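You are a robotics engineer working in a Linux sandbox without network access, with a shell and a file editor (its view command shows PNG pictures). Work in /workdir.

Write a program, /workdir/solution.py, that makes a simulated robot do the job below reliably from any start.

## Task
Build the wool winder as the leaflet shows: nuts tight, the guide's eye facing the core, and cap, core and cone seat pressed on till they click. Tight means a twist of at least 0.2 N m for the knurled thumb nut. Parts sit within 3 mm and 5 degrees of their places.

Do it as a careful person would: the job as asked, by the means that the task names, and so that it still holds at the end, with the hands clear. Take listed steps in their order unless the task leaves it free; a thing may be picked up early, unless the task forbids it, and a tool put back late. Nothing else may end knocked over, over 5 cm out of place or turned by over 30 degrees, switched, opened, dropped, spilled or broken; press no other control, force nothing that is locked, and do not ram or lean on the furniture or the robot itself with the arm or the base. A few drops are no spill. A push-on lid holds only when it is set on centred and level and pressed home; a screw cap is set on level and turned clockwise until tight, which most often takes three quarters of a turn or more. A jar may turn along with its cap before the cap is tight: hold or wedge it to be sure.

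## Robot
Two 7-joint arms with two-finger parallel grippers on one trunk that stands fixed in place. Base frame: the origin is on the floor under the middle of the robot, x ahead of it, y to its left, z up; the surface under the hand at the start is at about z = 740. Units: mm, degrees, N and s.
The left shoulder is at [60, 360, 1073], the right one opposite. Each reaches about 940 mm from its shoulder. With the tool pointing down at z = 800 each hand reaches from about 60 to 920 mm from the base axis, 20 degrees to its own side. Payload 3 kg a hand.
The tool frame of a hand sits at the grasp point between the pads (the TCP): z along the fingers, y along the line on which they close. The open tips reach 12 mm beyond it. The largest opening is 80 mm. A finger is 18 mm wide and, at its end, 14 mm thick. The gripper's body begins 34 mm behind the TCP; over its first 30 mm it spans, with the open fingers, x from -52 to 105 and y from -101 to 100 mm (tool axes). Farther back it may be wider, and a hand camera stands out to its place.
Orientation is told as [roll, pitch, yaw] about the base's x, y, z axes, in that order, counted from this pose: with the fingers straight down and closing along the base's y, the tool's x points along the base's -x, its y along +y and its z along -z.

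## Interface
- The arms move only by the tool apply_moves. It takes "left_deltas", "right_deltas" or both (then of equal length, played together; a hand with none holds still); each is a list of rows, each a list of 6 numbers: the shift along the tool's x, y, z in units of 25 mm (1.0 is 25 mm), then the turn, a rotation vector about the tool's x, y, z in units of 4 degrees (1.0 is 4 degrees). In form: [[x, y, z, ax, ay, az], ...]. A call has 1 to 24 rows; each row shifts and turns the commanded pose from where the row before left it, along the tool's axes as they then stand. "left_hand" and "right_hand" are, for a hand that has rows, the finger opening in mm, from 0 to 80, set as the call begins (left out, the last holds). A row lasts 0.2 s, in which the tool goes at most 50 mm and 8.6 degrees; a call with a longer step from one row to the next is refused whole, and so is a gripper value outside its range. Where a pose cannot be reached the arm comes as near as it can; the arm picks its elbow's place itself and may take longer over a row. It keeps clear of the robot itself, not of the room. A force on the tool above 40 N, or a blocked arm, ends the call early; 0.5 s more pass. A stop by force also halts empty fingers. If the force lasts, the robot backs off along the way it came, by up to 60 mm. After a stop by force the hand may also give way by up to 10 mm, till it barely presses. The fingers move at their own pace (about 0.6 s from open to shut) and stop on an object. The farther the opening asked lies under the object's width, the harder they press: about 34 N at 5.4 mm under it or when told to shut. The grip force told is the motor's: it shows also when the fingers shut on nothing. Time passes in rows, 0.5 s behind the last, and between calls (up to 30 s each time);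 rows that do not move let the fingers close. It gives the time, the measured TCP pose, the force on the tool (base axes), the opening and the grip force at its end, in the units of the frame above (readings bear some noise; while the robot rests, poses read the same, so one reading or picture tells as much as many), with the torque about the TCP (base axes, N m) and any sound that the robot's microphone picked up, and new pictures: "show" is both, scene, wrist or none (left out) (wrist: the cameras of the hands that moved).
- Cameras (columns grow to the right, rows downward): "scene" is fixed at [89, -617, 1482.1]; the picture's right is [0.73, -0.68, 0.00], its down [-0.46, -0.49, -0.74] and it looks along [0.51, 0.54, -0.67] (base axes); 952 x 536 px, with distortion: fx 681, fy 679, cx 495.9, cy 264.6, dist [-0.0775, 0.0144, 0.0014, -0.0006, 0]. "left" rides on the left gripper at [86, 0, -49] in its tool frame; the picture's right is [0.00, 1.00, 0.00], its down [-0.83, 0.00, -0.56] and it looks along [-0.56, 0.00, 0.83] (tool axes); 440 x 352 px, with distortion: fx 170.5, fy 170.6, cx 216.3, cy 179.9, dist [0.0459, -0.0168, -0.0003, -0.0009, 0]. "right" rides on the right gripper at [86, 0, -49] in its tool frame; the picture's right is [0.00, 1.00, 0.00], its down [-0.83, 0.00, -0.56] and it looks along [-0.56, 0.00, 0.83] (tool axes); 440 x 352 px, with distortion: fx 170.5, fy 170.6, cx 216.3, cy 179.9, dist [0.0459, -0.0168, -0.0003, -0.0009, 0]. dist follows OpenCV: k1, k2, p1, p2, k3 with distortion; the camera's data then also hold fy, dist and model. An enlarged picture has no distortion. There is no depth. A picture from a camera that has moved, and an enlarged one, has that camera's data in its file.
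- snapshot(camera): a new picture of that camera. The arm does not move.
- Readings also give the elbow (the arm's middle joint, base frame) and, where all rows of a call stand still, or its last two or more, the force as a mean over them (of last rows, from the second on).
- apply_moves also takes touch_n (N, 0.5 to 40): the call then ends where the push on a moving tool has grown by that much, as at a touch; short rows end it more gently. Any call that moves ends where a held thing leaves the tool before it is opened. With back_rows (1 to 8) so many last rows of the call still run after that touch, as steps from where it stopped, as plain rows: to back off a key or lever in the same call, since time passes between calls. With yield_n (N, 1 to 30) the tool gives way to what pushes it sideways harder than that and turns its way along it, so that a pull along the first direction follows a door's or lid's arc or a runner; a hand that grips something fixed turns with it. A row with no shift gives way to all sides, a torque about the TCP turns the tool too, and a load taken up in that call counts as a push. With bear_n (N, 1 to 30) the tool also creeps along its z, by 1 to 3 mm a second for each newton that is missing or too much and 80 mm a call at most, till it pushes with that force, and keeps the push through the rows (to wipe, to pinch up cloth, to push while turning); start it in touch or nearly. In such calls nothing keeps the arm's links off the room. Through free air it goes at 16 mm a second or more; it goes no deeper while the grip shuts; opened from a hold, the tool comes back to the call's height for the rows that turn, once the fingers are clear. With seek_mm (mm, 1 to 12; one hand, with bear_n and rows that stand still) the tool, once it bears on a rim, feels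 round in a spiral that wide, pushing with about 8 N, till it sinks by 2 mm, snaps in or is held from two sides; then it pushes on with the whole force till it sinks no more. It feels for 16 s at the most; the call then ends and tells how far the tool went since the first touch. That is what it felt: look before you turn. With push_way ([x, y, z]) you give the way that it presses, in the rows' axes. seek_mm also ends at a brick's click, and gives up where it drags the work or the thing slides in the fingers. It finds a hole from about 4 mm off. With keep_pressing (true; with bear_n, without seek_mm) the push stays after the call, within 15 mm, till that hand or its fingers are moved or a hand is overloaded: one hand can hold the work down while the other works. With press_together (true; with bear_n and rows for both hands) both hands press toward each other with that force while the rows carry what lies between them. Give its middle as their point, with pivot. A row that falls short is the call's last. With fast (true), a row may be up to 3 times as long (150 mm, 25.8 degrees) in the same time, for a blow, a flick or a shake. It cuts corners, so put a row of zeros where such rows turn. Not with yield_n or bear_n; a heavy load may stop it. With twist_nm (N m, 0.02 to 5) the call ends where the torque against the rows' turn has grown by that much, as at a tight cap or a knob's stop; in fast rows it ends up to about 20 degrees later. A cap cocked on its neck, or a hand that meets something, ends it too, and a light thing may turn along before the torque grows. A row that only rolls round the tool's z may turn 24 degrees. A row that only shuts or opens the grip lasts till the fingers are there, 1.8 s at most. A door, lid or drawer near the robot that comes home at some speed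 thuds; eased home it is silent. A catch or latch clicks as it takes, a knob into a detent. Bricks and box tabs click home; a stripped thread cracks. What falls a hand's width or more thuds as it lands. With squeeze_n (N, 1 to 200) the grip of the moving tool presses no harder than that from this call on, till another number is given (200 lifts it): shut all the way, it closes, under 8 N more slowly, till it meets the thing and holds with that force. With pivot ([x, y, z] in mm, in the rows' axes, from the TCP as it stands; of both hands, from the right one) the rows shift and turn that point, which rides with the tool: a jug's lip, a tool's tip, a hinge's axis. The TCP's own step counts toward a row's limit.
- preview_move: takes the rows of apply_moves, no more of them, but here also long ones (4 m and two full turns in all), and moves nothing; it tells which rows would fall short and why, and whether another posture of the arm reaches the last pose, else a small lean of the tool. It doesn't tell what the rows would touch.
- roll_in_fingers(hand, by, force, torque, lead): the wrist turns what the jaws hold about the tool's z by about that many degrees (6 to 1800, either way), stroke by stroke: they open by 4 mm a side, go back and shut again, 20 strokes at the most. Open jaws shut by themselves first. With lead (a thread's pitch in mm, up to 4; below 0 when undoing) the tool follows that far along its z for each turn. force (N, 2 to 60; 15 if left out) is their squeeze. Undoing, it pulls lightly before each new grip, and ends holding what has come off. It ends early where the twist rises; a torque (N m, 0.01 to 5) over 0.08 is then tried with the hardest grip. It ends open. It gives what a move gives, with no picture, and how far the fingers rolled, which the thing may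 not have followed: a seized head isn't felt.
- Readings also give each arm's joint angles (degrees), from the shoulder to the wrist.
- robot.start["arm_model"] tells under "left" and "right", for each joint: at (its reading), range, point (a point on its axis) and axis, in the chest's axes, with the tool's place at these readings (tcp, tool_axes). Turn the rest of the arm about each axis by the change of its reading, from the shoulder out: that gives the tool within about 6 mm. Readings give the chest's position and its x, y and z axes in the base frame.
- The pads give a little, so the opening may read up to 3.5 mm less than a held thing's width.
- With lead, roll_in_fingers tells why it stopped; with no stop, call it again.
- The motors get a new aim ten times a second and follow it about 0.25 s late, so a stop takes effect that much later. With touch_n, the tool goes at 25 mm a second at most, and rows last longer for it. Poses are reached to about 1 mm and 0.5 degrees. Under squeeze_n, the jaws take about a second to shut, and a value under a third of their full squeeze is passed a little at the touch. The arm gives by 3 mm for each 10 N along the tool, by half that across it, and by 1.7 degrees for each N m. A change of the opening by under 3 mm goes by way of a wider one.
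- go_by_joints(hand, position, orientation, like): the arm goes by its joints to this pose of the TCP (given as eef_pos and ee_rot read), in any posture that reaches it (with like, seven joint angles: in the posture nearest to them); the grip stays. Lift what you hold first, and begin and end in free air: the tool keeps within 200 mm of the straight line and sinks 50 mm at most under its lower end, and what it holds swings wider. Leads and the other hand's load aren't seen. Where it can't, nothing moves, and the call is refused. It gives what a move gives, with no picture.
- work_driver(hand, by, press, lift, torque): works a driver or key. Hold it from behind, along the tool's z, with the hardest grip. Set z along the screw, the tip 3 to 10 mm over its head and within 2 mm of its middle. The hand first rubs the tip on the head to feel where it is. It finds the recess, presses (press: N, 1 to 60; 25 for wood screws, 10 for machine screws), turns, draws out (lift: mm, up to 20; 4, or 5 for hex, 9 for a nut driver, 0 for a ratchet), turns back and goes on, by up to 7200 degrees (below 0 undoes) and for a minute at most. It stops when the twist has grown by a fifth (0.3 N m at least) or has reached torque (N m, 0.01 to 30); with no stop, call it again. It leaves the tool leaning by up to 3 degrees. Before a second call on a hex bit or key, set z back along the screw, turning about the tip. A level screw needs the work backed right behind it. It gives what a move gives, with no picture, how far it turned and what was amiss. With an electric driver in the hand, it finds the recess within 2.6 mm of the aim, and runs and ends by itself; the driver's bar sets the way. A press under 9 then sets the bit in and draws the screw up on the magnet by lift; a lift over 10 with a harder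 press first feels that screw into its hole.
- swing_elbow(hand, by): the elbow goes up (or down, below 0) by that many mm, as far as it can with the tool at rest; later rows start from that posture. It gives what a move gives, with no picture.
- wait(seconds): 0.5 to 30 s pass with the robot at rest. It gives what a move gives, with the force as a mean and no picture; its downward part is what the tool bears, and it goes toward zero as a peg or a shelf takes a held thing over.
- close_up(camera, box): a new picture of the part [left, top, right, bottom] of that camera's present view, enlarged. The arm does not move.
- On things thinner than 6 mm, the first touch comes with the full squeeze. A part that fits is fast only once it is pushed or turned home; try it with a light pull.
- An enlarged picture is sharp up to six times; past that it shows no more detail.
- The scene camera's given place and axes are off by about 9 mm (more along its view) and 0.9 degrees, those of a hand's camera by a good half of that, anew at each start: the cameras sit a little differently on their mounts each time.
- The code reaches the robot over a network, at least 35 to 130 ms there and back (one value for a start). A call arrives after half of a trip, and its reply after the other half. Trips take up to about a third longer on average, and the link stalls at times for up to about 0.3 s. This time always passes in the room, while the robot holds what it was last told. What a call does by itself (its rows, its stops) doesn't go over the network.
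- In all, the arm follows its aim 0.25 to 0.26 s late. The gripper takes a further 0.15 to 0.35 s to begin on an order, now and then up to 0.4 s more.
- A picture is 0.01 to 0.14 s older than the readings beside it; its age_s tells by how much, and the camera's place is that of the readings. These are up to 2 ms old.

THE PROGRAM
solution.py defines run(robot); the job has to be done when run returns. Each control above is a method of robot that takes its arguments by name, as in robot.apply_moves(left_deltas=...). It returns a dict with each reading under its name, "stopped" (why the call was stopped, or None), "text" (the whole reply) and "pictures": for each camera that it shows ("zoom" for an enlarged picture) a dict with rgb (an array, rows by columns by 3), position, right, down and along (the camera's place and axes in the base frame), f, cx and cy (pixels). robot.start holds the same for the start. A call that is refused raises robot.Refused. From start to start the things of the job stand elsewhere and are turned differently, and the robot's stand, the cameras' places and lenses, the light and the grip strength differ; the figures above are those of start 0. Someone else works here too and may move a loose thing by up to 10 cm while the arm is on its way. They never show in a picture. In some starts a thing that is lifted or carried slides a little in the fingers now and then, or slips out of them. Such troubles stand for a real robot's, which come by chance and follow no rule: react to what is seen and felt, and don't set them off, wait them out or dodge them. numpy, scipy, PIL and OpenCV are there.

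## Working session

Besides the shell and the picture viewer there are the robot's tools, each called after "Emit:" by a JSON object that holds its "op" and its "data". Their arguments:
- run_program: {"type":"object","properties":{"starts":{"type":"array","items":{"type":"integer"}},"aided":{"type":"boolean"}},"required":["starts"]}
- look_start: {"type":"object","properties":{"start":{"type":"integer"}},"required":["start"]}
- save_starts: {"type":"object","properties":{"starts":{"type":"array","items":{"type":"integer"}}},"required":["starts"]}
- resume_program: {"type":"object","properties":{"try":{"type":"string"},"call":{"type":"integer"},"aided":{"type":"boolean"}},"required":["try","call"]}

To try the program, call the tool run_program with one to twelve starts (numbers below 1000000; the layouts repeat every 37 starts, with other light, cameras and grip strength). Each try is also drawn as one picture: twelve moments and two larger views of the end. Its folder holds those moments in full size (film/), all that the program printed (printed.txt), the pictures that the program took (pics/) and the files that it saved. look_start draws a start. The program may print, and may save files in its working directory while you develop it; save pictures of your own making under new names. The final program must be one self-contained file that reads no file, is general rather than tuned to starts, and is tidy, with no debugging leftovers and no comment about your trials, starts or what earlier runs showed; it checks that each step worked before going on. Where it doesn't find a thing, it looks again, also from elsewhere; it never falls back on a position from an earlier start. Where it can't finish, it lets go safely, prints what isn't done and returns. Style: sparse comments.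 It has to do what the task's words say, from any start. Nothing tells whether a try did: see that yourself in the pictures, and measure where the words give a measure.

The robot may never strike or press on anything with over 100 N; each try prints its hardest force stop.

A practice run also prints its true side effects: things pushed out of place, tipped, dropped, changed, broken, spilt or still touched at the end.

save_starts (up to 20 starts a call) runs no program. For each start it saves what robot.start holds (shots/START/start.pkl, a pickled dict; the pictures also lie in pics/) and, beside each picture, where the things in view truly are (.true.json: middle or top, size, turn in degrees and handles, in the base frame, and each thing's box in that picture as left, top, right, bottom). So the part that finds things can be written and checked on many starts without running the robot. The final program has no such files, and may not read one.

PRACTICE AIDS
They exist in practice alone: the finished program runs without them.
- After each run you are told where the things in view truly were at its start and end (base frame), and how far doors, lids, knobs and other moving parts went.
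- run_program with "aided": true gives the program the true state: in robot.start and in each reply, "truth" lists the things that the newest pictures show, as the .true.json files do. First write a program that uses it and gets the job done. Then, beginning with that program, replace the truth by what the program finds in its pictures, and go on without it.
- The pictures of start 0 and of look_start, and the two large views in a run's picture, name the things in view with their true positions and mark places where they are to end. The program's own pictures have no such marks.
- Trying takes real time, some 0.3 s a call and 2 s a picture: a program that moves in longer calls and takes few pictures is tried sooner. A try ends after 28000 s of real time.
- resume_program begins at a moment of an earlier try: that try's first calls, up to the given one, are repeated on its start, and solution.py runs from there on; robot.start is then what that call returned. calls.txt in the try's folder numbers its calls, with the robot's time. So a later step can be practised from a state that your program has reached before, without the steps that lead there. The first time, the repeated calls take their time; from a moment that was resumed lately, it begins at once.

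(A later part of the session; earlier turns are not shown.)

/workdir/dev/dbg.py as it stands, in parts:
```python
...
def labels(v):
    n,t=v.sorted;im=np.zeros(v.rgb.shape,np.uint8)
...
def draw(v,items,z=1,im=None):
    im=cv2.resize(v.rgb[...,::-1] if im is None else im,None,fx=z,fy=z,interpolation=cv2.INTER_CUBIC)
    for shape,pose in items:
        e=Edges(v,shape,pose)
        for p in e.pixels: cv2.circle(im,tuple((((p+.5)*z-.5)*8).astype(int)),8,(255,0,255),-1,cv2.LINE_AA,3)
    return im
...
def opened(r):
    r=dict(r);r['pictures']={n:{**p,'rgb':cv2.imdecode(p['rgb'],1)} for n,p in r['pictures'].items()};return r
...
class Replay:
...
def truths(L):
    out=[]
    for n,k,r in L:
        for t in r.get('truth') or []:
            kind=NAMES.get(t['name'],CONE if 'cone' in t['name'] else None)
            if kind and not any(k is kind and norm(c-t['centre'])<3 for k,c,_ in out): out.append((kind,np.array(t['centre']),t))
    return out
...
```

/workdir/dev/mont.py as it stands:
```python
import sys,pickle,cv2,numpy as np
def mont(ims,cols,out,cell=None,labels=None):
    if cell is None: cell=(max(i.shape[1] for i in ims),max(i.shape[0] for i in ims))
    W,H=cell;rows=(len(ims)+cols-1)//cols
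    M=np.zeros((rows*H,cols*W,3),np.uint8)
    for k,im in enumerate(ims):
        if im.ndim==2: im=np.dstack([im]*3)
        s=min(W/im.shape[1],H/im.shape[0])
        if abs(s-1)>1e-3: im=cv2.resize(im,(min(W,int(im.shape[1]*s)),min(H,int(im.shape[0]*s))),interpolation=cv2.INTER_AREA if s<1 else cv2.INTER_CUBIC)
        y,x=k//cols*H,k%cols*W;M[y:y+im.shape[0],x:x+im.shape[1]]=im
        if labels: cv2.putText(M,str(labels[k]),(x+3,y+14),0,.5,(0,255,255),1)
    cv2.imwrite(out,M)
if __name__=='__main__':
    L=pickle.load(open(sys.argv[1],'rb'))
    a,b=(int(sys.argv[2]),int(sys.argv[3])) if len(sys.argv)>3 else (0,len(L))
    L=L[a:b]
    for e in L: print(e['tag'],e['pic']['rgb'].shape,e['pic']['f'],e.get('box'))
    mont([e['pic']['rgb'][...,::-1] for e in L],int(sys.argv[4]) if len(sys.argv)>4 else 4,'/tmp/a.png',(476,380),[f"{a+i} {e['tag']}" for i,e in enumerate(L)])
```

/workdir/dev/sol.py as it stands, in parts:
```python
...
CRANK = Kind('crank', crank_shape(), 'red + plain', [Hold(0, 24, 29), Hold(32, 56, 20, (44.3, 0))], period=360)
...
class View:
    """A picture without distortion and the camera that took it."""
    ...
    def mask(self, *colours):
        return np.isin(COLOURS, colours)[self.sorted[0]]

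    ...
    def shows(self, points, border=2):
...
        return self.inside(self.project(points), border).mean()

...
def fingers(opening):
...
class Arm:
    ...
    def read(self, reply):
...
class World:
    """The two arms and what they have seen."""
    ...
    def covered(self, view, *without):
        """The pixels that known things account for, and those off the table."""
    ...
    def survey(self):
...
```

```bash
cd /workdir; cat dev/m_geo.py dev/m_vision.py
```

```text
import copy
import functools
import itertools
from collections import namedtuple

import cv2
import numpy as np
from scipy import ndimage
from scipy.spatial import ConvexHull
from scipy.spatial.transform import Rotation

UP = np.array([0.0, 0.0, 1.0])
TOOL_DOWN = np.diag([-1.0, 1.0, -1.0])


# ---------------------------------------------------------------- geometry

def norm(v):
    return float(np.sqrt(np.dot(v, v)))


def unit(v):
    v = np.asarray(v, float)
    return v / np.sqrt((v * v).sum(-1, keepdims=True) + 1e-18)


def turn(vector):
    """Rotation matrix of a rotation vector in degrees."""
    return cv2.Rodrigues(np.radians(np.asarray(vector, float)))[0]


def turn_of(R):
    return np.degrees(Rotation.from_matrix(R).as_rotvec())


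def rot_z(angle):
    return turn([0, 0, angle])


def wrap(angle, period=360.0):
    return (angle + period / 2) % period - period / 2


def heading(v):
    return float(np.degrees(np.arctan2(v[1], v[0])))


def angle_between(a, b):
    return float(np.degrees(np.arccos(np.clip(unit(a) @ unit(b), -1, 1))))


def swing(a, b):
    """The least rotation that takes direction a to direction b."""
    axis = np.cross(a, b)
    if norm(axis) < 1e-9:
        axis = np.cross(a, [0.6, 0.8, 0.1])
    return turn(unit(axis) * angle_between(a, b))


class Pose:
    def __init__(self, p=(0, 0, 0), R=None):
        self.p = np.array(p, float)
        self.R = np.eye(3) if R is None else np.array(R, float)

    def __matmul__(self, other):
        return Pose(self(other.p), self.R @ other.R)

    def __call__(self, points):
        return np.asarray(points, float) @ self.R.T + self.p

    @property
    def inv(self):
        return Pose(-self.R.T @ self.p, self.R.T)

    @property
    def axis(self):
        return self.R[:, 2]

    @property
    def yaw(self):
        return heading(self.R[:, 0])

    def shifted(self, d):
        return Pose(self.p + d, self.R)

    def raised(self, dz):
        return self.shifted(UP * dz)

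    def turned(self, vector, about=None):
        about = self.p if about is None else about
        Q = turn(vector)
        return Pose(about + Q @ (self.p - about), Q @ self.R)


def polygon(radius, sides, at=(0, 0), phase=0.0):
    a = np.radians(phase) + np.arange(sides) * 2 * np.pi / sides
    return np.c_[at[0] + radius * np.cos(a), at[1] + radius * np.sin(a)]


def rectangle(x0, x1, y0, y1):
    return np.array([[x0, y0], [x1, y0], [x1, y1], [x0, y1]], float)


def at_height(xy, z):
    return np.c_[xy, np.full(len(xy), float(z))]


def patch(a, b, c, d, step):
    across = np.linspace(0, 1, int(max(norm(b - a), norm(d - c)) / step) + 2)[:, None]
    along = np.linspace(0, 1, int(max(norm(c - a), norm(d - b)) / step) + 2)[:, None, None]
    return ((a + across * (b - a)) * (1 - along) + (c + across * (d - c)) * along).reshape(-1, 3)


def thinned(points, cell):
    return points[np.unique(np.round(points / cell) @ [1, 1e4, 1e8], return_index=True)[1]]


class Shape:
    """A body of convex pieces, with the edges that a camera sees on it."""

    def __init__(self):
        self.points, self.tangents, self.cones, self.pieces = [], [], [], []

    def line(self, a, b, n=6):
        a, b = np.array(a, float), np.array(b, float)
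        self.points.append(a + np.outer((np.arange(n) + 0.5) / n, b - a))
        self.tangents.append(np.tile(unit(b - a), (n, 1)))
        return self

    def outline(self, xy, z, n=6):
        corners = at_height(xy, z)
        for a, b in zip(corners, np.roll(corners, -1, 0)):
            self.line(a, b, n)
        return self

    def ring(self, r, z, at=(0, 0), n=36):
        self.points.append(at_height(polygon(r, n, at), z))
        self.tangents.append(at_height(polygon(1, n, phase=90), 0))
        return self

    def solid(self, xy, z0, z1):
        self.pieces.append(np.r_[at_height(xy, z0), at_height(xy, z1)])
        return self

    def prism(self, xy, z0, z1, n=6, foot=True):
        self.outline(xy, z1, n)
        if foot:
            self.outline(xy, z0, n)
        for x, y in xy:
            self.line((x, y, z0), (x, y, z1), max(2, n // 2))
        return self.solid(xy, z0, z1)

    def cone(self, r0, z0, r1, z1, at=(0, 0), n=8):
        self.cones += [(r0, z0, r1, z1, *at, (k // 2 + 0.5) / n) for k in range(2 * n)]
        self.pieces.append(np.r_[at_height(polygon(r0, 20, at), z0), at_height(polygon(r1, 20, at), z1)])
        return self

    def drum(self, r, z0, z1, at=(0, 0), n=36, foot=True):
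        if foot:
            self.ring(r, z0, at, n)
        return self.ring(r, z1, at, n).cone(r, z0, r, z1, at, max(3, n // 5))

    def fixed_edges(self):
        return np.vstack(self.points), np.vstack(self.tangents)

    def edges(self, eye):
        """Points on the edges and on the outlines seen from the eye, and their tangents."""
        if not self.cones:
            return self.fixed_edges
        r0, z0, r1, z1, x, y, share = np.array(self.cones).T
        reach = r0 + (r1 - r0) * (eye[2] - z0) / (z1 - z0)
        spread = np.arccos(np.clip(reach / np.maximum(np.hypot(eye[0] - x, eye[1] - y), 1e-6), -1, 1))
        a = np.arctan2(eye[1] - y, eye[0] - x) + spread * np.resize([1, -1], len(x))
        low = np.stack([x + r0 * np.cos(a), y + r0 * np.sin(a), z0], 1)
        along = np.stack([(r1 - r0) * np.cos(a), (r1 - r0) * np.sin(a), z1 - z0], 1)
        tangents = unit(along) * (np.sin(spread) > 1e-3)[:, None]
        return np.r_[self.fixed_edges[0], low + share[:, None] * along], np.r_[self.fixed_edges[1], tangents]

    def faces(self):
        """The planes of all pieces, and where each piece's planes begin."""
        planes = [np.unique(ConvexHull(piece).equations.round(3), axis=0) for piece in self.pieces]
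        return np.vstack(planes).astype(np.float32), np.cumsum([0] + [len(p) for p in planes])

    def balls(self):
        centres = np.array([piece.mean(0) for piece in self.pieces])
        return centres, np.array([np.linalg.norm(p - c, axis=1).max() for p, c in zip(self.pieces, centres)])

    def corners(self):
        return np.vstack(self.pieces)

    def hides(self, points, eye, slack=0.25):
        hidden = np.zeros(len(points), bool)
        if not len(points) or not self.pieces:
            return hidden
        (planes, starts), (centres, radii) = self.faces, self.balls
        sight = points - eye
        toward = unit(sight) @ (centres - eye).T
        crossed = (toward ** 2 > ((centres - eye) ** 2).sum(1) - radii ** 2).any(0)
        far = planes[:, :3] @ eye + planes[:, 3] + slack
        scaled, sight = (planes[:, :3] / -far[:, None]).astype(np.float32), sight.T.astype(np.float32)
        for i in np.flatnonzero(crossed):
            w, front = scaled[starts[i]:starts[i + 1]] @ sight, far[starts[i]:starts[i + 1]] > 0
            hidden |= w[front].min(0, initial=1e9) > w[~front].max(0, initial=1)
        return hidden

    def distance(self, points):
        """A lower bound of each point's distance from the body."""
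        planes, starts = self.faces
        d = planes[:, :3] @ points.T.astype(np.float32) + planes[:, 3:]
        return np.min([d[a:b].max(0) for a, b in zip(starts, starts[1:])], 0)

    def cloud(self, step):
        """Points on the surface, about a step apart."""
        points = []
        for piece in self.pieces:
            low, high = np.split(piece, 2)
            for a, b, c, d in zip(low, np.roll(low, -1, 0), high, np.roll(high, -1, 0)):
                for face in ((a, b, c, d), (a, b, low.mean(0), low.mean(0)), (c, d, high.mean(0), high.mean(0))):
                    points.append(patch(*face, step))
        return thinned(np.vstack(points), 0.6 * step)


# ---------------------------------------------------------------- pictures

# log(red / green) and log(blue / green) of each colour, with the table's as the camera's white balance
TABLE_CHROMA = np.array([-0.25, -0.21])
CHROMAS = [('table', -0.25, -0.21), ('table', -0.43, -0.38), ('plain', 0.0, 0.0), ('plain', 0.0, -0.1),
           ('blue', -0.3, 0.24), ('blue', -0.55, 0.35), ('teal', -0.8, 0.0), ('teal', -1.3, 0.02),
           ('green', -0.85, -0.75), ('yellow', 0.2, -1.15), ('yellow', 0.3, -1.7), ('red', 0.9, -0.7),
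           ('red', 0.65, -0.15), ('red', 1.2, -0.2), ('wood', 0.28, -0.5)]
COLOURS = ['table', 'blue', 'plain', 'teal', 'green', 'yellow', 'red', 'wood']
FAINT = 0.25


def chroma_of(rgb):
    soft = cv2.GaussianBlur(rgb.astype(np.float32), (0, 0), 0.8) + 5
    return np.log(soft[..., ::2] / soft[..., 1:2]), soft.mean(2)


class Camera:
    """What is known of a hand's camera: how it sits on its mount and how it shows the table."""

    def __init__(self):
        self.mount, self.tint, self.light = np.zeros(7), np.zeros(2), 140.0

    def balance(self, views):
        chroma, light = (np.concatenate(x) for x in zip(*(chroma_of(view.rgb[::2, ::2]) for view in views)))
        green = (chroma[..., 0] < -0.08) & (chroma[..., 1] < -0.04) & (light > 50)
        if green.any():
            self.tint, self.light = np.median(chroma[green], 0) - TABLE_CHROMA, np.median(light[green])


class View:
    """A picture without distortion and the camera that took it."""

    def __init__(self, picture, camera, hand):
        self.rgb, self.camera, self.hand = np.ascontiguousarray(picture['rgb']), camera, hand
        self.f, self.c = picture['f'], np.array([picture['cx'], picture['cy']])
        axes = Rotation.from_matrix(np.c_[picture['right'], picture['down'], picture['along']])
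        self.given = Pose(picture['position'], axes.as_matrix())
        self.size = np.array(self.rgb.shape[1::-1])
        self.blockers = [hand]
        self.soft = cv2.GaussianBlur(np.sqrt(self.rgb.astype(np.float32) + 12), (0, 0), 0.9)
        self.update()

    def update(self):
        mount = self.camera.mount
        self.pose = self.given @ Pose(mount[:3], turn(mount[3:6]))
        self.focal = self.f * (1 + mount[6] / 100)

    def sorted(self):
        """Each pixel's colour, and its brightness as a share of the table's around it."""
        chroma, light = chroma_of(self.rgb)
        chroma -= self.camera.tint.astype(np.float32)
        nearest = np.argmin([(chroma[..., 0] - a) ** 2 + (chroma[..., 1] - b) ** 2 for _, a, b in CHROMAS], 0)
        names = np.array([COLOURS.index(name) for name, _, _ in CHROMAS], np.uint8)[nearest]
        table = ((names == COLOURS.index('table')) & (light > 35)).astype(np.float32)
        weight, total = (cv2.blur(x, (151, 151)) for x in (table, table * light))
        tone = light * (weight + 0.01) / (total + 0.008 * self.camera.light)
        names[(tone < 0.3) & (names <= COLOURS.index('blue'))] = COLOURS.index('plain')
        return names, tone

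    def grain(self):
        """The way of the edge at each pixel, as a doubled angle, with a length under one."""
        gx, gy = (cv2.Sobel(self.soft, -1, a, 1 - a, scale=1 / 8) for a in (1, 0))
        xx, yy, xy = (gx * gx).sum(2), (gy * gy).sum(2), (gx * gy).sum(2)
        return np.dstack([xx - yy, 2 * xy]) / (xx + yy + FAINT ** 2)[..., None]

    def mask(self, *colours):
        return np.isin(COLOURS, colours)[self.sorted[0]]

    def project(self, points):
        q = (np.asarray(points, float) - self.pose.p) @ self.pose.R
        scale = self.focal / np.maximum(q[..., 2], 1.0)
        return np.stack([q[..., 0] * scale + self.c[0], q[..., 1] * scale + self.c[1]], -1)

    def rays(self, pixels):
        d = (np.asarray(pixels, float) - self.c) / self.focal
        return np.concatenate([d, np.ones_like(d[..., :1])], -1) @ self.pose.R.T

    def on_level(self, pixels, z):
        d = self.rays(pixels)
        return self.pose.p + d * (z - self.pose.p[2]) / np.minimum(d[..., 2:], -1e-3)

    def scale(self, point):
        """Pixels per mm at a point."""
        return self.focal / max((point - self.pose.p) @ self.pose.axis, 1.0)

    def inside(self, pixels, border=2):
        return ((pixels >= border) & (pixels <= self.size - 1 - border)).all(-1)

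    def shows(self, points, border=2):
        """The share of these points that lie in the picture."""
        return self.inside(self.project(points), border).mean()

    def sees(self, points):
        """The share of these points that lie in the picture and behind nothing."""
        seen = self.inside(self.project(points))
        for shape, pose in self.blockers:
            seen[seen] = ~shape.hides(pose.inv(points[seen]), pose.inv(self.pose.p), 0.3)
        return seen.mean()

    def showing(self, mask):
        """This view with a mask for its picture."""
        view = copy.copy(self)
        view.soft = cv2.GaussianBlur(np.dstack([mask * np.float32(3)] * 3), (0, 0), 1.2)
        return view

    def silhouette(self, shape, pose):
        mask = np.zeros(self.size[::-1], np.uint8)
        pixels = (np.clip(self.project(pose(shape.corners)), -2e4, 2e4) * 16).astype(np.int32)
        for piece in np.split(pixels, np.cumsum([len(piece) for piece in shape.pieces[:-1]], dtype=int)):
            cv2.fillConvexPoly(mask, cv2.convexHull(piece), 1, shift=4)
        return mask.view(bool)


class Edges:
    """Where a picture should show the edges of a shape, and what it shows across them."""

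    STEP = 0.5

    def __init__(self, view, shape, pose):
        eye = pose.inv(view.pose.p)
        points, tangents = shape.edges(eye)
        world = pose(points)
        pixels = view.project(world)
        along = view.project(world + tangents @ pose.R.T * 0.1) - pixels
        self.scale = view.scale(world.mean(0))
        keep = view.inside(pixels, 3) & (np.linalg.norm(along, axis=1) > 0.025 * self.scale)
        keep[keep] = ~shape.hides(points[keep], eye)
        for other, place in view.blockers:
            keep[keep] = ~other.hides(place.inv(world[keep]), place.inv(view.pose.p), 0.3)
        self.view, self.points = view, points[keep]
        self.world, self.pixels, self.normals = world[keep], pixels[keep], unit(along[keep][:, ::-1] * [1, -1])
        self.offsets = self.strength = self.ridge = None

    def support(self, shifts=((0, 0, 0),)):
        """For each shift, how well the picture's edges follow the shape's: about 0 for chance, 1 at best."""
        if len(self.points) < 8:
            return np.zeros(len(shifts))
        some = slice(None, None, len(self.points) // 200 + 1)
        view, (nx, ny) = self.view, self.normals[some].T
        points, shifts = np.float32(view.pose.inv(self.world[some])), np.float32(np.array(shifts) @ view.pose.R)
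        x, y, z = (points[:, i] + shifts[:, [i]] for i in range(3))
        x, y = (np.float32(view.focal) * q / z + np.float32(c) for q, c in zip((x, y), view.c))
        grain = cv2.remap(view.grain, x, y, cv2.INTER_LINEAR).reshape(len(shifts), -1)
        return grain @ np.float32(np.c_[nx * nx - ny * ny, 2 * nx * ny]).ravel() / len(points)

    def sample(self, reach):
        half = int(max(reach * self.scale, 3) / self.STEP) + 2
        self.offsets = np.arange(-half, half + 1) * self.STEP
        steps = np.arange(-half - 1, half + 2) * self.STEP
        x, y = (np.float32(self.pixels[:, [i]] + steps * self.normals[:, [i]]) for i in (0, 1))
        nx, ny = np.float32(self.normals.T[..., None])
        profile = sum(cv2.remap(self.view.soft, x + k * ny, y - k * nx, cv2.INTER_CUBIC,
                                borderMode=cv2.BORDER_REPLICATE) for k in (-1.6, 0, 1.6)) / 3
        self.strength = s = np.sqrt((profile[:, 2:] - profile[:, :-2]) ** 2 @ np.ones(3, np.float32))
        self.ridge = np.zeros_like(s)
        self.ridge[:, 1:-1] = np.sqrt(s[:, 1:-1]) * ((s[:, 1:-1] >= s[:, :-2]) & (s[:, 1:-1] > s[:, 2:]))
        return self

    def shift(self, pose):
        return ((self.view.project(pose(self.points)) - self.pixels) * self.normals).sum(1)

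    def peaks(self, around, spread):
        """For each point the offset of the best edge near an offset, and its weight."""
        s = self.strength
        merit = self.ridge * np.exp(-0.5 * ((self.offsets - around[:, None]).astype(np.float32) / spread) ** 2)
        k = np.clip(merit.argmax(1), 1, s.shape[1] - 2)
        i = np.arange(len(k))
        a, b, c = s[i, k - 1], s[i, k], s[i, k + 1]
        offset = self.offsets[k] + self.STEP * np.clip((c - a) / np.maximum(2 * (2 * b - a - c), 1e-6), -1, 1)
        return offset, b ** 2 / (b ** 2 + FAINT ** 2) * (self.ridge[i, k] > 0)


def support(views, kind, pose):
    edges = [Edges(view, kind.shape, pose) for view in views]
    return sum(e.support()[0] * len(e.points) for e in edges) / max(sum(len(e.points) for e in edges), 1)


def snap(view, kind, poses, radius, ways=((1, 0, 0), (0, 1, 0))):
    """The pose, among these and their shifts along two ways, whose edges the picture shows best."""
    step = max(1.5 / view.scale(poses[0](kind.middle)), radius / 24)
    count = int(radius / step)
    grid = (np.indices((2 * count + 1,) * 2).reshape(2, -1).T - count) * step
    grid = grid[np.hypot(*grid.T) <= radius]
    shifts, toll = grid @ np.array(ways, float), 0.03 * (grid ** 2).sum(1) / max(radius, 1) ** 2
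    scores = np.array([Edges(view, kind.shape, pose).support(shifts) - toll for pose in poses])
    i, k = np.unravel_index(scores.argmax(), scores.shape)
    return poses[i].shifted(shifts[k])


def adjust(views, shape, place, spreads, reaches, x=None):
    """Fits the argument of place, which gives the shape's pose, to the edges in the views."""
    prior = 1 / np.array(spreads, float) ** 2
    x = np.zeros(len(prior)) if x is None else x
    for reach in reaches:
        pose = place(x)
        edges = [e.sample(2 * reach) for e in (Edges(view, shape, pose) for view in views) if len(e.points)]
        if not edges:
            break
        J = np.array([np.concatenate([e.shift(pose) for e in edges])
                      for pose in map(place, x + 0.02 * np.eye(len(x)))]).T / 0.02
        counts = [len(e.points) for e in edges]
        scale = np.repeat([e.scale for e in edges], counts)
        noise = np.maximum(0.3 * scale, 1.2) * max(reach, 1)
        d = np.zeros(len(x))
        for _ in range(4):
            now = np.split(J @ d, np.cumsum(counts)[:-1])
            offset, weight = np.hstack([e.peaks(c, max(reach * e.scale, 1.2)) for e, c in zip(edges, now)])
            weight = weight / (noise * (1 + ((offset - J @ d) / np.maximum(reach * scale / 2, 0.6)) ** 2)) ** 2
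            d = np.linalg.solve(J.T @ (J * weight[:, None]) + np.diag(prior), J.T @ (weight * offset) - prior * x)
        x = x + d
    place(x)
    return x


def refine(views, kind, pose, spreads, axes=np.eye(3), reaches=(1.6, 0.9, 0.6)):
    """Fits a pose; the spreads tell how far it may shift along the axes and turn about them."""
    middle = pose(kind.middle)

    def place(x):
        vector = axes @ x[3:]
        if not kind.period:
            vector = vector - pose.axis * (vector @ pose.axis)
        return pose.turned(vector, middle).shifted(axes @ x[:3])

    return place(adjust(views, kind.shape, place, spreads, reaches))


def spins(kind, pose, step=2.0, span=None):
    """The pose turned about the part's own axis, in steps."""
    span = kind.period if span is None else span
    return [pose @ Pose(R=rot_z(a)) for a in np.arange(-span / 2, span / 2 + 0.1, step)]


def centre_of(mask):
    x, y, w, h = cv2.boundingRect(mask.view(np.uint8))
    m = cv2.moments(mask[y:y + h + 1, x:x + w + 1].astype(np.uint8), True)
    return np.array([m['m10'], m['m01']]) / max(m['m00'], 1) + [x, y]


class Blob:
    """A patch of a part's main colour; where the picture is not 'telling', a part could hide."""

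    def __init__(self, view, mask, telling):
        self.view, self.mask, self.telling = view, mask, telling | mask
        self.centre, self.area = centre_of(mask), np.count_nonzero(mask)

    def shown(self, kind, pose):
        return self.view.silhouette(kind.shape, pose) & self.telling

    def overlap(self, kind, pose):
        whole = self.view.silhouette(kind.shape, pose)
        shown = whole & self.telling
        share = np.count_nonzero(shown) / max(np.count_nonzero(whole), 1)
        return np.count_nonzero(shown & self.mask) / np.count_nonzero(shown | self.mask) * min(1, 0.3 + share)

    def place(self, kind, pose):
        """The pose shifted on its level till the part covers the patch."""
        middle = pose(kind.middle)
        aim = self.view.on_level(self.centre, middle[2])
        pose = pose.shifted(aim - middle)
        for _ in range(2):
            shown = self.shown(kind, pose)
            if shown.any():
                pose = pose.shifted(aim - self.view.on_level(centre_of(shown), middle[2]))
        return pose

    def fits_tone(self, kind):
        tone = np.percentile(self.view.sorted[1][self.mask], 60)
        return float(np.clip(1 - 3 * max(kind.tone[0] - tone, tone - kind.tone[1]), 0.3, 1))


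def disc_of(radius):
    return cv2.getStructuringElement(cv2.MORPH_ELLIPSE, (2 * int(radius) + 1,) * 2)
```

```bash
cd /workdir; cat dev/hook.py dev/dbg.py dev/build.py dev/prep.py; cat runs/014_start17/notes.txt | cut -c1-200 | grep -v stroke | tail -32
```

```text
# ---- development hook
import pickle as _pickle, time as _time, traceback as _tb
np.set_printoptions(precision=2, suppress=True, linewidth=200)
class _Logged:
    def __init__(s, robot):
        s._r, s.start, s.Refused, s.log, s.clock = robot, robot.start, robot.Refused, open('log.pkl', 'wb'), robot.start['clock']
        s.truth = {}
        s._put('start', {}, robot.start)
    def _put(s, name, k, r):
        r = dict(r)
        r['pictures'] = {n: {**p, 'rgb': cv2.imencode('.png', np.ascontiguousarray(p['rgb']))[1]} for n, p in (r.get('pictures') or {}).items()}
        _pickle.dump((name, k, r), s.log); s.log.flush()
    def __getattr__(s, name):
        def call(**k):
            r = getattr(s._r, name)(**k)
            s.clock = r.get('clock', s.clock); s.n = s.__dict__.get('n', 0) + 1
            s._put(name, k, r)
            return r
        return call
_notes = open('notes.txt', 'w') if __name__ != 'sol' else None
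def note(*words):
    print('[%d %.0fs]' % (ROBOT.__dict__.get('n', 0), ROBOT.clock), *[round(float(w), 2) if isinstance(w, (float, np.floating)) else w for w in words], file=_notes, flush=True)
cv2.setNumThreads(1)
_run = run
def run(robot):
    global ROBOT
    ROBOT = robot if type(robot).__name__ == 'Replay' else _Logged(robot)
    t = _time.process_time()
    try:
        _run(ROBOT)
    except Exception:
        if type(robot).__name__ == 'Replay': raise
        note(_tb.format_exc()); print(_tb.format_exc()[-600:])
    print('cpu %.0f s, clock %.0f s' % (_time.process_time() - t, ROBOT.clock))
import pickle,sys,time,glob
from sol import *
from mont import mont
np.set_printoptions(precision=2,suppress=True,linewidth=170)
PAL=dict(table=(90,140,90),plain=(255,255,255),blue=(255,80,0),teal=(255,255,0),green=(0,255,0),yellow=(0,255,255),red=(0,0,255),wood=(0,120,200))
def labels(v):
    n,t=v.sorted;im=np.zeros(v.rgb.shape,np.uint8)
    for k,c in PAL.items():im[n==COLOURS.index(k)]=c
    im[(n==2)&(t<.62)]=(0,0,0);return im
def draw(v,items,z=1,im=None):
    im=cv2.resize(v.rgb[...,::-1] if im is None else im,None,fx=z,fy=z,interpolation=cv2.INTER_CUBIC)
    for shape,pose in items:
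        e=Edges(v,shape,pose)
        for p in e.pixels: cv2.circle(im,tuple((((p+.5)*z-.5)*8).astype(int)),8,(255,0,255),-1,cv2.LINE_AA,3)
    return im
def load(run): return pickle.load(open(glob.glob(f'/workdir/runs/{run}')[0]+'/log.pkl','rb'))
def calls(run):
    f=open(sorted(glob.glob(f'/workdir/runs/{run}'))[-1]+'/log.pkl','rb');out=[]
    while True:
        try: out.append(pickle.load(f))
        except Exception: return out
def opened(r):
    r=dict(r);r['pictures']={n:{**p,'rgb':cv2.imdecode(p['rgb'],1)} for n,p in r['pictures'].items()};return r
class End(BaseException): pass
class Replay:
    replayed=True
    class Refused(Exception):pass
    def __init__(s,run,stop=10**9):
        s.L=calls(run);s.start=opened(s.L[0][2]);s.n=0;s.clock=0;s.stop=stop
    def __getattr__(s,name):
        def call(**k):
            s.n+=1
            if s.n>=min(len(s.L),s.stop): raise End()
            if name=='preview_move' and s.L[s.n][0]!=name: s.n-=1;return {'text':''}
            while s.L[s.n][0]!=name and (name=='close_up' or s.L[s.n][0]=='preview_move'): s.n+=1
            if s.L[s.n][0]!=name:
                s.n-=1;m=s.n
                while s.L[m][0] not in('apply_moves','start'):m-=1
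                return opened(s.L[m][2])
            r=s.L[s.n][2];s.clock=r.get('clock',s.clock);return opened(r)
        return call
NAMES={'large white gear':WHITE_GEAR,'yellow gear':YELLOW_GEAR,'small orange gear':ORANGE_GEAR,'black spacer':SPACER,'gear cover':COVER,'red crank':CRANK,'black platter':PLATTER,'yarn guide':GUIDE,'white tension disc':DISC,'tension spring':SPRING,'black axle cap':CAP,'teal core':CORE,'knurled thumb nut':NUT}
def truths(L):
    out=[]
    for n,k,r in L:
        for t in r.get('truth') or []:
            kind=NAMES.get(t['name'],CONE if 'cone' in t['name'] else None)
            if kind and not any(k is kind and norm(c-t['centre'])<3 for k,c,_ in out): out.append((kind,np.array(t['centre']),t))
    return out
def compare(w,L):
    T=truths(L);bad=[];err=[]
    for kind,c,t in T:
        x=min(w.parts(),key=lambda x:norm(x.centre-c));d=norm(x.centre-c)
        if x.kind is not kind: bad.append(f'{kind.name} as {x.kind.name}'+str({k.name[:9]:round(float(v),2) for k,v in x.scores.items()}))
        if d>(7 if kind is CRANK else 3.5): bad.append(f'{kind.name}{c} off {d:.0f}')
        elif kind is not CRANK: err.append(d)
    print(len(T),'true',len(w.parts()),'found; mean err %.2f max %.2f'%(np.mean(err),np.max(err)),'min score',np.round(min(t.scores[t.kind] or 9 for t in w.parts()),2),bad)
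import os,sys
D='/workdir/dev/'
def source(): return ''.join(open(D+f'm_{m}.py').read() for m in('geo','models','vision','arm','world','job') if os.path.exists(D+f'm_{m}.py'))
if __name__=='__main__':
    s=source();open(D+'sol.py','w').write(s)
    extra=''.join(open(D+a).read() for a in sys.argv[1:])
    open('/workdir/solution.py','w').write(s+extra);print(len(s.split('\n')),'lines')
from dbg import *
cv2.setNumThreads(1)
def prepared(n):
    "world after calibration, before identify; mounts cached"
    import os
    r=Replay(n);w=World(r);f=f'/tmp/cal_{n}.pkl'
    if os.path.exists(f):
        views,w.table,poses,cams=pickle.load(open(f,'rb'))
        for a,c in zip(w.arms,cams):a.camera=c
        K={k.name:k for k in PARTS+(BASE,LEAFLET,WALL,RACK,STAND)}
        w.things=[Thing(K[k],p) for k,p in poses];w.base=w.things[0];w.rack=w.parts(RACK)[0]
    else:
        w.identify=lambda *a,**k:None
        views=w.survey();del w.identify
        for v in views:
            v.blockers=[v.hand];v.__dict__.pop('sorted',None);v.__dict__.pop('grain',None)
        pickle.dump((views,w.table,[(t.kind.name,t.pose) for t in w.things],[a.camera for a in w.arms]),open(f,'wb'))
    return r,w,views
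def crops(w,views,c,n=3,half=38):
    out=[]
    for v in sorted([v for v in views if v.shows(np.array([c],float),8)],key=lambda v:-v.scale(c))[:n]:
        p=v.project(c);h=int(half*v.scale(c));k,o=w.covered(v);lab=labels(v);lab[k]=lab[k]//2+np.uint8([60,0,60]);lab[o]=128
        for im in (v.rgb[...,::-1],lab): out.append(cv2.resize(cv2.getRectSubPix(np.ascontiguousarray(im),(2*h,2*h),tuple(p.astype(float))),(200,200),interpolation=cv2.INTER_CUBIC))
    return out+[np.zeros((200,200,3),np.uint8)]*(2*n-len(out))
[475 836s] search crank 3
[493 867s] study [('crank', 0.13)] [ 833.51 -344.67  760.57] [-0.41 -0.3   0.86]
[493 867s] search crank 4
[511 898s] study [('crank', -1.03)] [ 841.07 -341.17  749.4 ] [-0.15 -0.32 -0.93]
[511 898s] TROUBLE no crank is in sight [('left', array([ 429.4,  477.2, 1031. ]), None), ('right', array([ 841.1, -351.2,  860.1]), None)]
[512 904s] search crank 0
[530 930s] study [('crank', 0.13)] [ 833.09 -344.29  760.46] [-0.42 -0.28  0.86]
[530 930s] search crank 1
[548 959s] study [('crank', -0.05)] [ 833.05 -343.94  759.9 ] [-0.44 -0.31  0.84]
[548 959s] search crank 2
[566 989s] study [('crank', -0.18)] [ 833.44 -343.72  759.01] [-0.47 -0.31  0.83]
[566 989s] search crank 3
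[584 1020s] study [('crank', -0.13)] [ 833.17 -343.62  759.25] [-0.47 -0.29  0.83]
[584 1020s] search crank 4
[602 1049s] study [('crank', 0.04)] [ 832.87 -343.99  760.1 ] [-0.43 -0.3   0.85]
[602 1049s] TROUBLE no crank is in sight [('left', array([ 430.4,  480. , 1030.6]), None), ('right', array([ 842.5, -351.3,  859.6]), None)]
[602 1049s] Traceback (most recent call last):
  File "solution.py", line 1909, in run
    _run(ROBOT)
    ~~~~^^^^^^^
  File "solution.py", line 1877, in run
    Job(robot).build()
    ~~~~~~~~~~~~~~~~^^
  File "solution.py", line 1865, in build
    self.fit(seat)
    ~~~~~~~~^^^^^^
  File "solution.py", line 1726, in fit
    thing = self.loose(seat.kind)
  File "solution.py", line 1555, in loose
    raise Trouble(f'no {kind.name} is in sight')
<run_path>.Trouble: no crank is in sight
```

```bash
cd /workdir; grep -n "study\|search" runs/014_start17/notes.txt | head -8; ls runs/014_start17/pics | head -50 | tr '\n' ' '; cat dev/mont.py; sed -n 1,50p runs/014_start17/calls.txt | cut -c1-100; ls runs/014_start17
```

```text
1:[35 61s] study [('crank', -2.05)] [ 838.92 -341.2   747.05] [ 0.23 -0.21 -0.95]
87:[240 451s] search crank 0
88:[258 475s] study [('crank', -1.06)] [ 841.51 -340.42  749.74] [-0.12 -0.32 -0.94]
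89:[258 475s] search crank 1
90:[276 502s] study [('crank', -1.0)] [ 840.99 -340.86  750.17] [-0.13 -0.32 -0.94]
91:[276 502s] search crank 2
92:[294 532s] study [('crank', -0.95)] [ 840.83 -341.35  750.58] [-0.13 -0.33 -0.94]
93:[294 532s] search crank 3
000_left.json 000_left.png 000_right.json 000_right.png 000_scene.json 000_scene.png 002_zoom.json 002_zoom.png 003_zoom.json 003_zoom.png 005_zoom.json 005_zoom.png 006_zoom.json 006_zoom.png 010_zoom.json 010_zoom.png 011_zoom.json 011_zoom.png 013_zoom.json 013_zoom.png 014_zoom.json 014_zoom.png 019_zoom.json 019_zoom.png 021_zoom.json 021_zoom.png 024_zoom.json 024_zoom.png 026_zoom.json 026_zoom.png 030_zoom.json 030_zoom.png 033_zoom.json 033_zoom.png 035_zoom.json 035_zoom.png 038_zoom.json 038_zoom.png 041_zoom.json 041_zoom.png 043_zoom.json 043_zoom.png 046_zoom.json 046_zoom.png 052_zoom.json 052_zoom.png 058_zoom.json 058_zoom.png 062_zoom.json 062_zoom.png import sys,pickle,cv2,numpy as np
def mont(ims,cols,out,cell=None,labels=None):
    if cell is None: cell=(max(i.shape[1] for i in ims),max(i.shape[0] for i in ims))
    W,H=cell;rows=(len(ims)+cols-1)//cols
    M=np.zeros((rows*H,cols*W,3),np.uint8)
    for k,im in enumerate(ims):
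        if im.ndim==2: im=np.dstack([im]*3)
        s=min(W/im.shape[1],H/im.shape[0])
        if abs(s-1)>1e-3: im=cv2.resize(im,(min(W,int(im.shape[1]*s)),min(H,int(im.shape[0]*s))),interpolation=cv2.INTER_AREA if s<1 else cv2.INTER_CUBIC)
        y,x=k//cols*H,k%cols*W;M[y:y+im.shape[0],x:x+im.shape[1]]=im
        if labels: cv2.putText(M,str(labels[k]),(x+3,y+14),0,.5,(0,255,255),1)
    cv2.imwrite(out,M)
if __name__=='__main__':
    L=pickle.load(open(sys.argv[1],'rb'))
    a,b=(int(sys.argv[2]),int(sys.argv[3])) if len(sys.argv)>3 else (0,len(L))
    L=L[a:b]
    for e in L: print(e['tag'],e['pic']['rgb'].shape,e['pic']['f'],e.get('box'))
    mont([e['pic']['rgb'][...,::-1] for e in L],int(sys.argv[4]) if len(sys.argv)>4 else 4,'/tmp/a.png',(476,380),[f"{a+i} {e['tag']}" for i,e in enumerate(L)])
1 1.4 s apply_moves
2 1.5 s close_up
3 1.6 s close_up
4 2.9 s apply_moves
5 2.9 s close_up
6 3.0 s close_up
7 5.9 s apply_moves
8 7.5 s apply_moves
9 7.5 s close_up
10 7.6 s close_up
11 9.0 s apply_moves
12 9.0 s close_up
13 9.1 s close_up
14 12.0 s apply_moves
15 18.4 s apply_moves
16 18.4 s close_up
17 21.2 s apply_moves
18 21.2 s close_up
19 24.1 s apply_moves
20 24.2 s close_up
21 26.6 s apply_moves
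22 26.6 s close_up
23 33.4 s apply_moves
24 37.1 s apply_moves
25 37.1 s close_up
26 39.9 s apply_moves
27 40.0 s close_up
28 42.7 s apply_moves
29 42.8 s close_up
30 45.2 s apply_moves
31 45.3 s close_up
32 56.9 s apply_moves
33 57.0 s close_up
34 61.3 s apply_moves
35 61.4 s close_up
36 79.5 s apply_moves
37 79.6 s close_up
38 81.9 s apply_moves
39 83.7 s apply_moves
40 84.8 s apply_moves
41 87.8 s apply_moves
42 87.8 s close_up
43 89.2 s apply_moves
44 93.7 s apply_moves
45 95.6 s apply_moves
46 96.7 s apply_moves
47 96.8 s close_up
48 101.0 s apply_moves
49 103.6 s apply_moves
50 103.7 s close_up
calls.txt
film
film.png
log.pkl
notes.txt
pics
printed.txt
solution.py
```

```bash
cd /workdir/dev; export OMP_NUM_THREADS=1 OPENBLAS_NUM_THREADS=1; cat > t4.py <<'E'
from dbg import *
import sol
run=sys.argv[1]
r=Replay(run);w=World(r)
keep=[]
ff=sol.fit_freely
def spy(blobs,kind):
    out=ff(blobs,kind);keep.append((blobs,kind,out));return out
sol.fit_freely=spy
sol.note=lambda *a:print(*a)
w.survey()
for k,c,t in truths(r.L[:36]):
    if k is CRANK: print(t)
ims=[]
for blobs,kind,(fit,pose) in keep:
    for b in blobs:
        v=b.view
        ims+=[draw(v,[(kind.shape,pose)]),labels(v),b.mask.astype(np.uint8)*255]
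mont(ims,3,'/tmp/a.png',(476,380))
pickle.dump(keep[0][0],open(f'/tmp/blobs_{run}.pkl','wb'))
E
python t4.py 014_start17
```

```text
study [('crank', -2.05)] [ 838.92 -341.2   747.05] [ 0.23 -0.21 -0.95]
{'name': 'red crank', 'centre': [832.0, -345.0, 764.0], 'size': [69.0, 30.0, 58.0], 'yaw': 33.0, 'tilt': 23, 'foot_top_z': [723.0, 804.0]}
```

View /tmp/a.png

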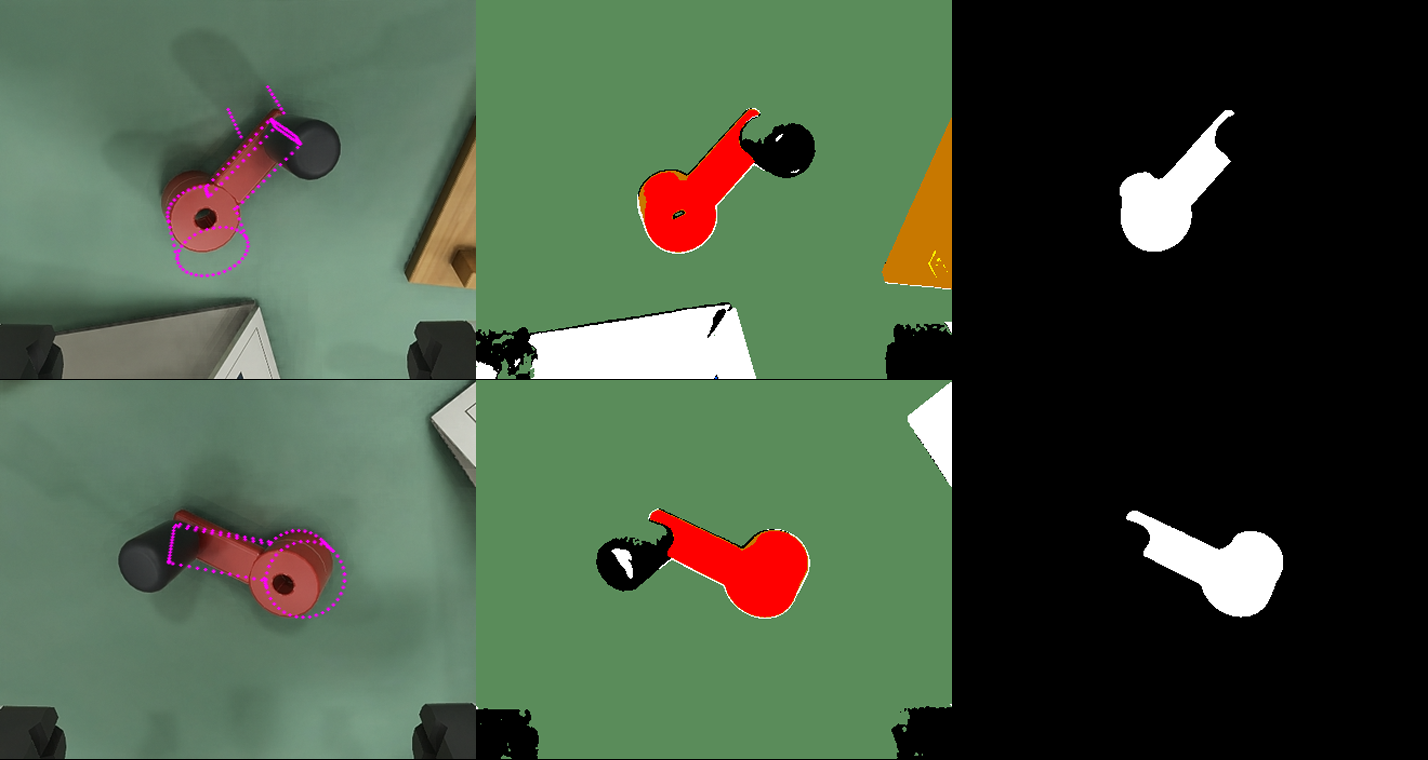

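```bash
cd /workdir/dev; export OMP_NUM_THREADS=1 OPENBLAS_NUM_THREADS=1; cat > t5.py <<'E'
from dbg import *
import sol
cv2.setNumThreads(1)
out=[]
for run in ['013_start%d'%i for i in (0,3,7,8,12,15,17,18)]+['014_start15','014_start17']:
    r=Replay(run);w=World(r);L=r.L
    sol.note=lambda *a:None
    ff=sol.fit_freely;w.study=lambda t:True
    ident=w.identify
    w.identify=lambda *a,**k:None
    views=w.survey()
    c=[(c,t) for k,c,t in truths(L[:40]) if k is CRANK][0]
    new=[];last=None
    for i,(n,k,rep) in enumerate(L[:60]):
        if n=='apply_moves':last=rep
        if n=='close_up' and i>r.n:
            arm=w.arms[k['camera']=='right'];arm.read(last)
            v=View(opened(rep)['pictures']['zoom'],arm.camera,(fingers(round(arm.width)),arm.pose))
            if v.shows(c[0][None],100): new.append(v)
    print(run,len(new),c[1])
    if len(new)>=2:
        for v in new: v.known=w.covered(v)
        out.append((run,new[:2],c))
pickle.dump(out,open('/tmp/cranks.pkl','wb'))
E
time python t5.py
```

```text
013_start0 0 {'name': 'red crank', 'centre': [758.0, -74.0, 764.0], 'size': [69.0, 30.0, 58.0], 'yaw': 139.0, 'tilt': 23, 'foot_top_z': [723.0, 804.0]}
013_start3 0 {'name': 'red crank', 'centre': [613.0, -21.0, 773.0], 'size': [69.0, 30.0, 58.0], 'yaw': -144.0, 'tilt': 17, 'foot_top_z': [735.0, 810.0]}
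013_start7 0 {'name': 'red crank', 'centre': [666.0, -290.0, 757.0], 'size': [69.0, 30.0, 58.0], 'yaw': 69.0, 'tilt': 75, 'foot_top_z': [729.0, 786.0]}
013_start8 0 {'name': 'red crank', 'centre': [702.0, -197.0, 753.0], 'size': [69.0, 30.0, 58.0], 'yaw': -47.0, 'tilt': 88, 'foot_top_z': [732.0, 773.0]}
013_start12 0 {'name': 'red crank', 'centre': [408.0, -51.0, 764.0], 'size': [69.0, 30.0, 58.0], 'yaw': 46.0, 'tilt': 23, 'foot_top_z': [723.0, 804.0]}
013_start15 0 {'name': 'red crank', 'centre': [516.0, -392.0, 764.0], 'size': [69.0, 30.0, 58.0], 'yaw': 61.0, 'tilt': 23, 'foot_top_z': [723.0, 804.0]}
013_start17 0 {'name': 'red crank', 'centre': [832.0, -345.0, 764.0], 'size': [69.0, 30.0, 58.0], 'yaw': 33.0, 'tilt': 23, 'foot_top_z': [723.0, 804.0]}
013_start18 0 {'name': 'red crank', 'centre': [651.0, -321.0, 764.0], 'size': [69.0, 30.0, 58.0], 'yaw': -164.0, 'tilt': 23, 'foot_top_z': [723.0, 804.0]}
014_start15 2 {'name': 'red crank', 'centre': [516.0, -392.0, 764.0], 'size': [69.0, 30.0, 58.0], 'yaw': 61.0, 'tilt': 23, 'foot_top_z': [723.0, 804.0]}
014_start17 2 {'name': 'red crank', 'centre': [832.0, -345.0, 764.0], 'size': [69.0, 30.0, 58.0], 'yaw': 33.0, 'tilt': 23, 'foot_top_z': [723.0, 804.0]}
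real	1m41.430s
user	1m39.776s
sys	0m1.466s
```

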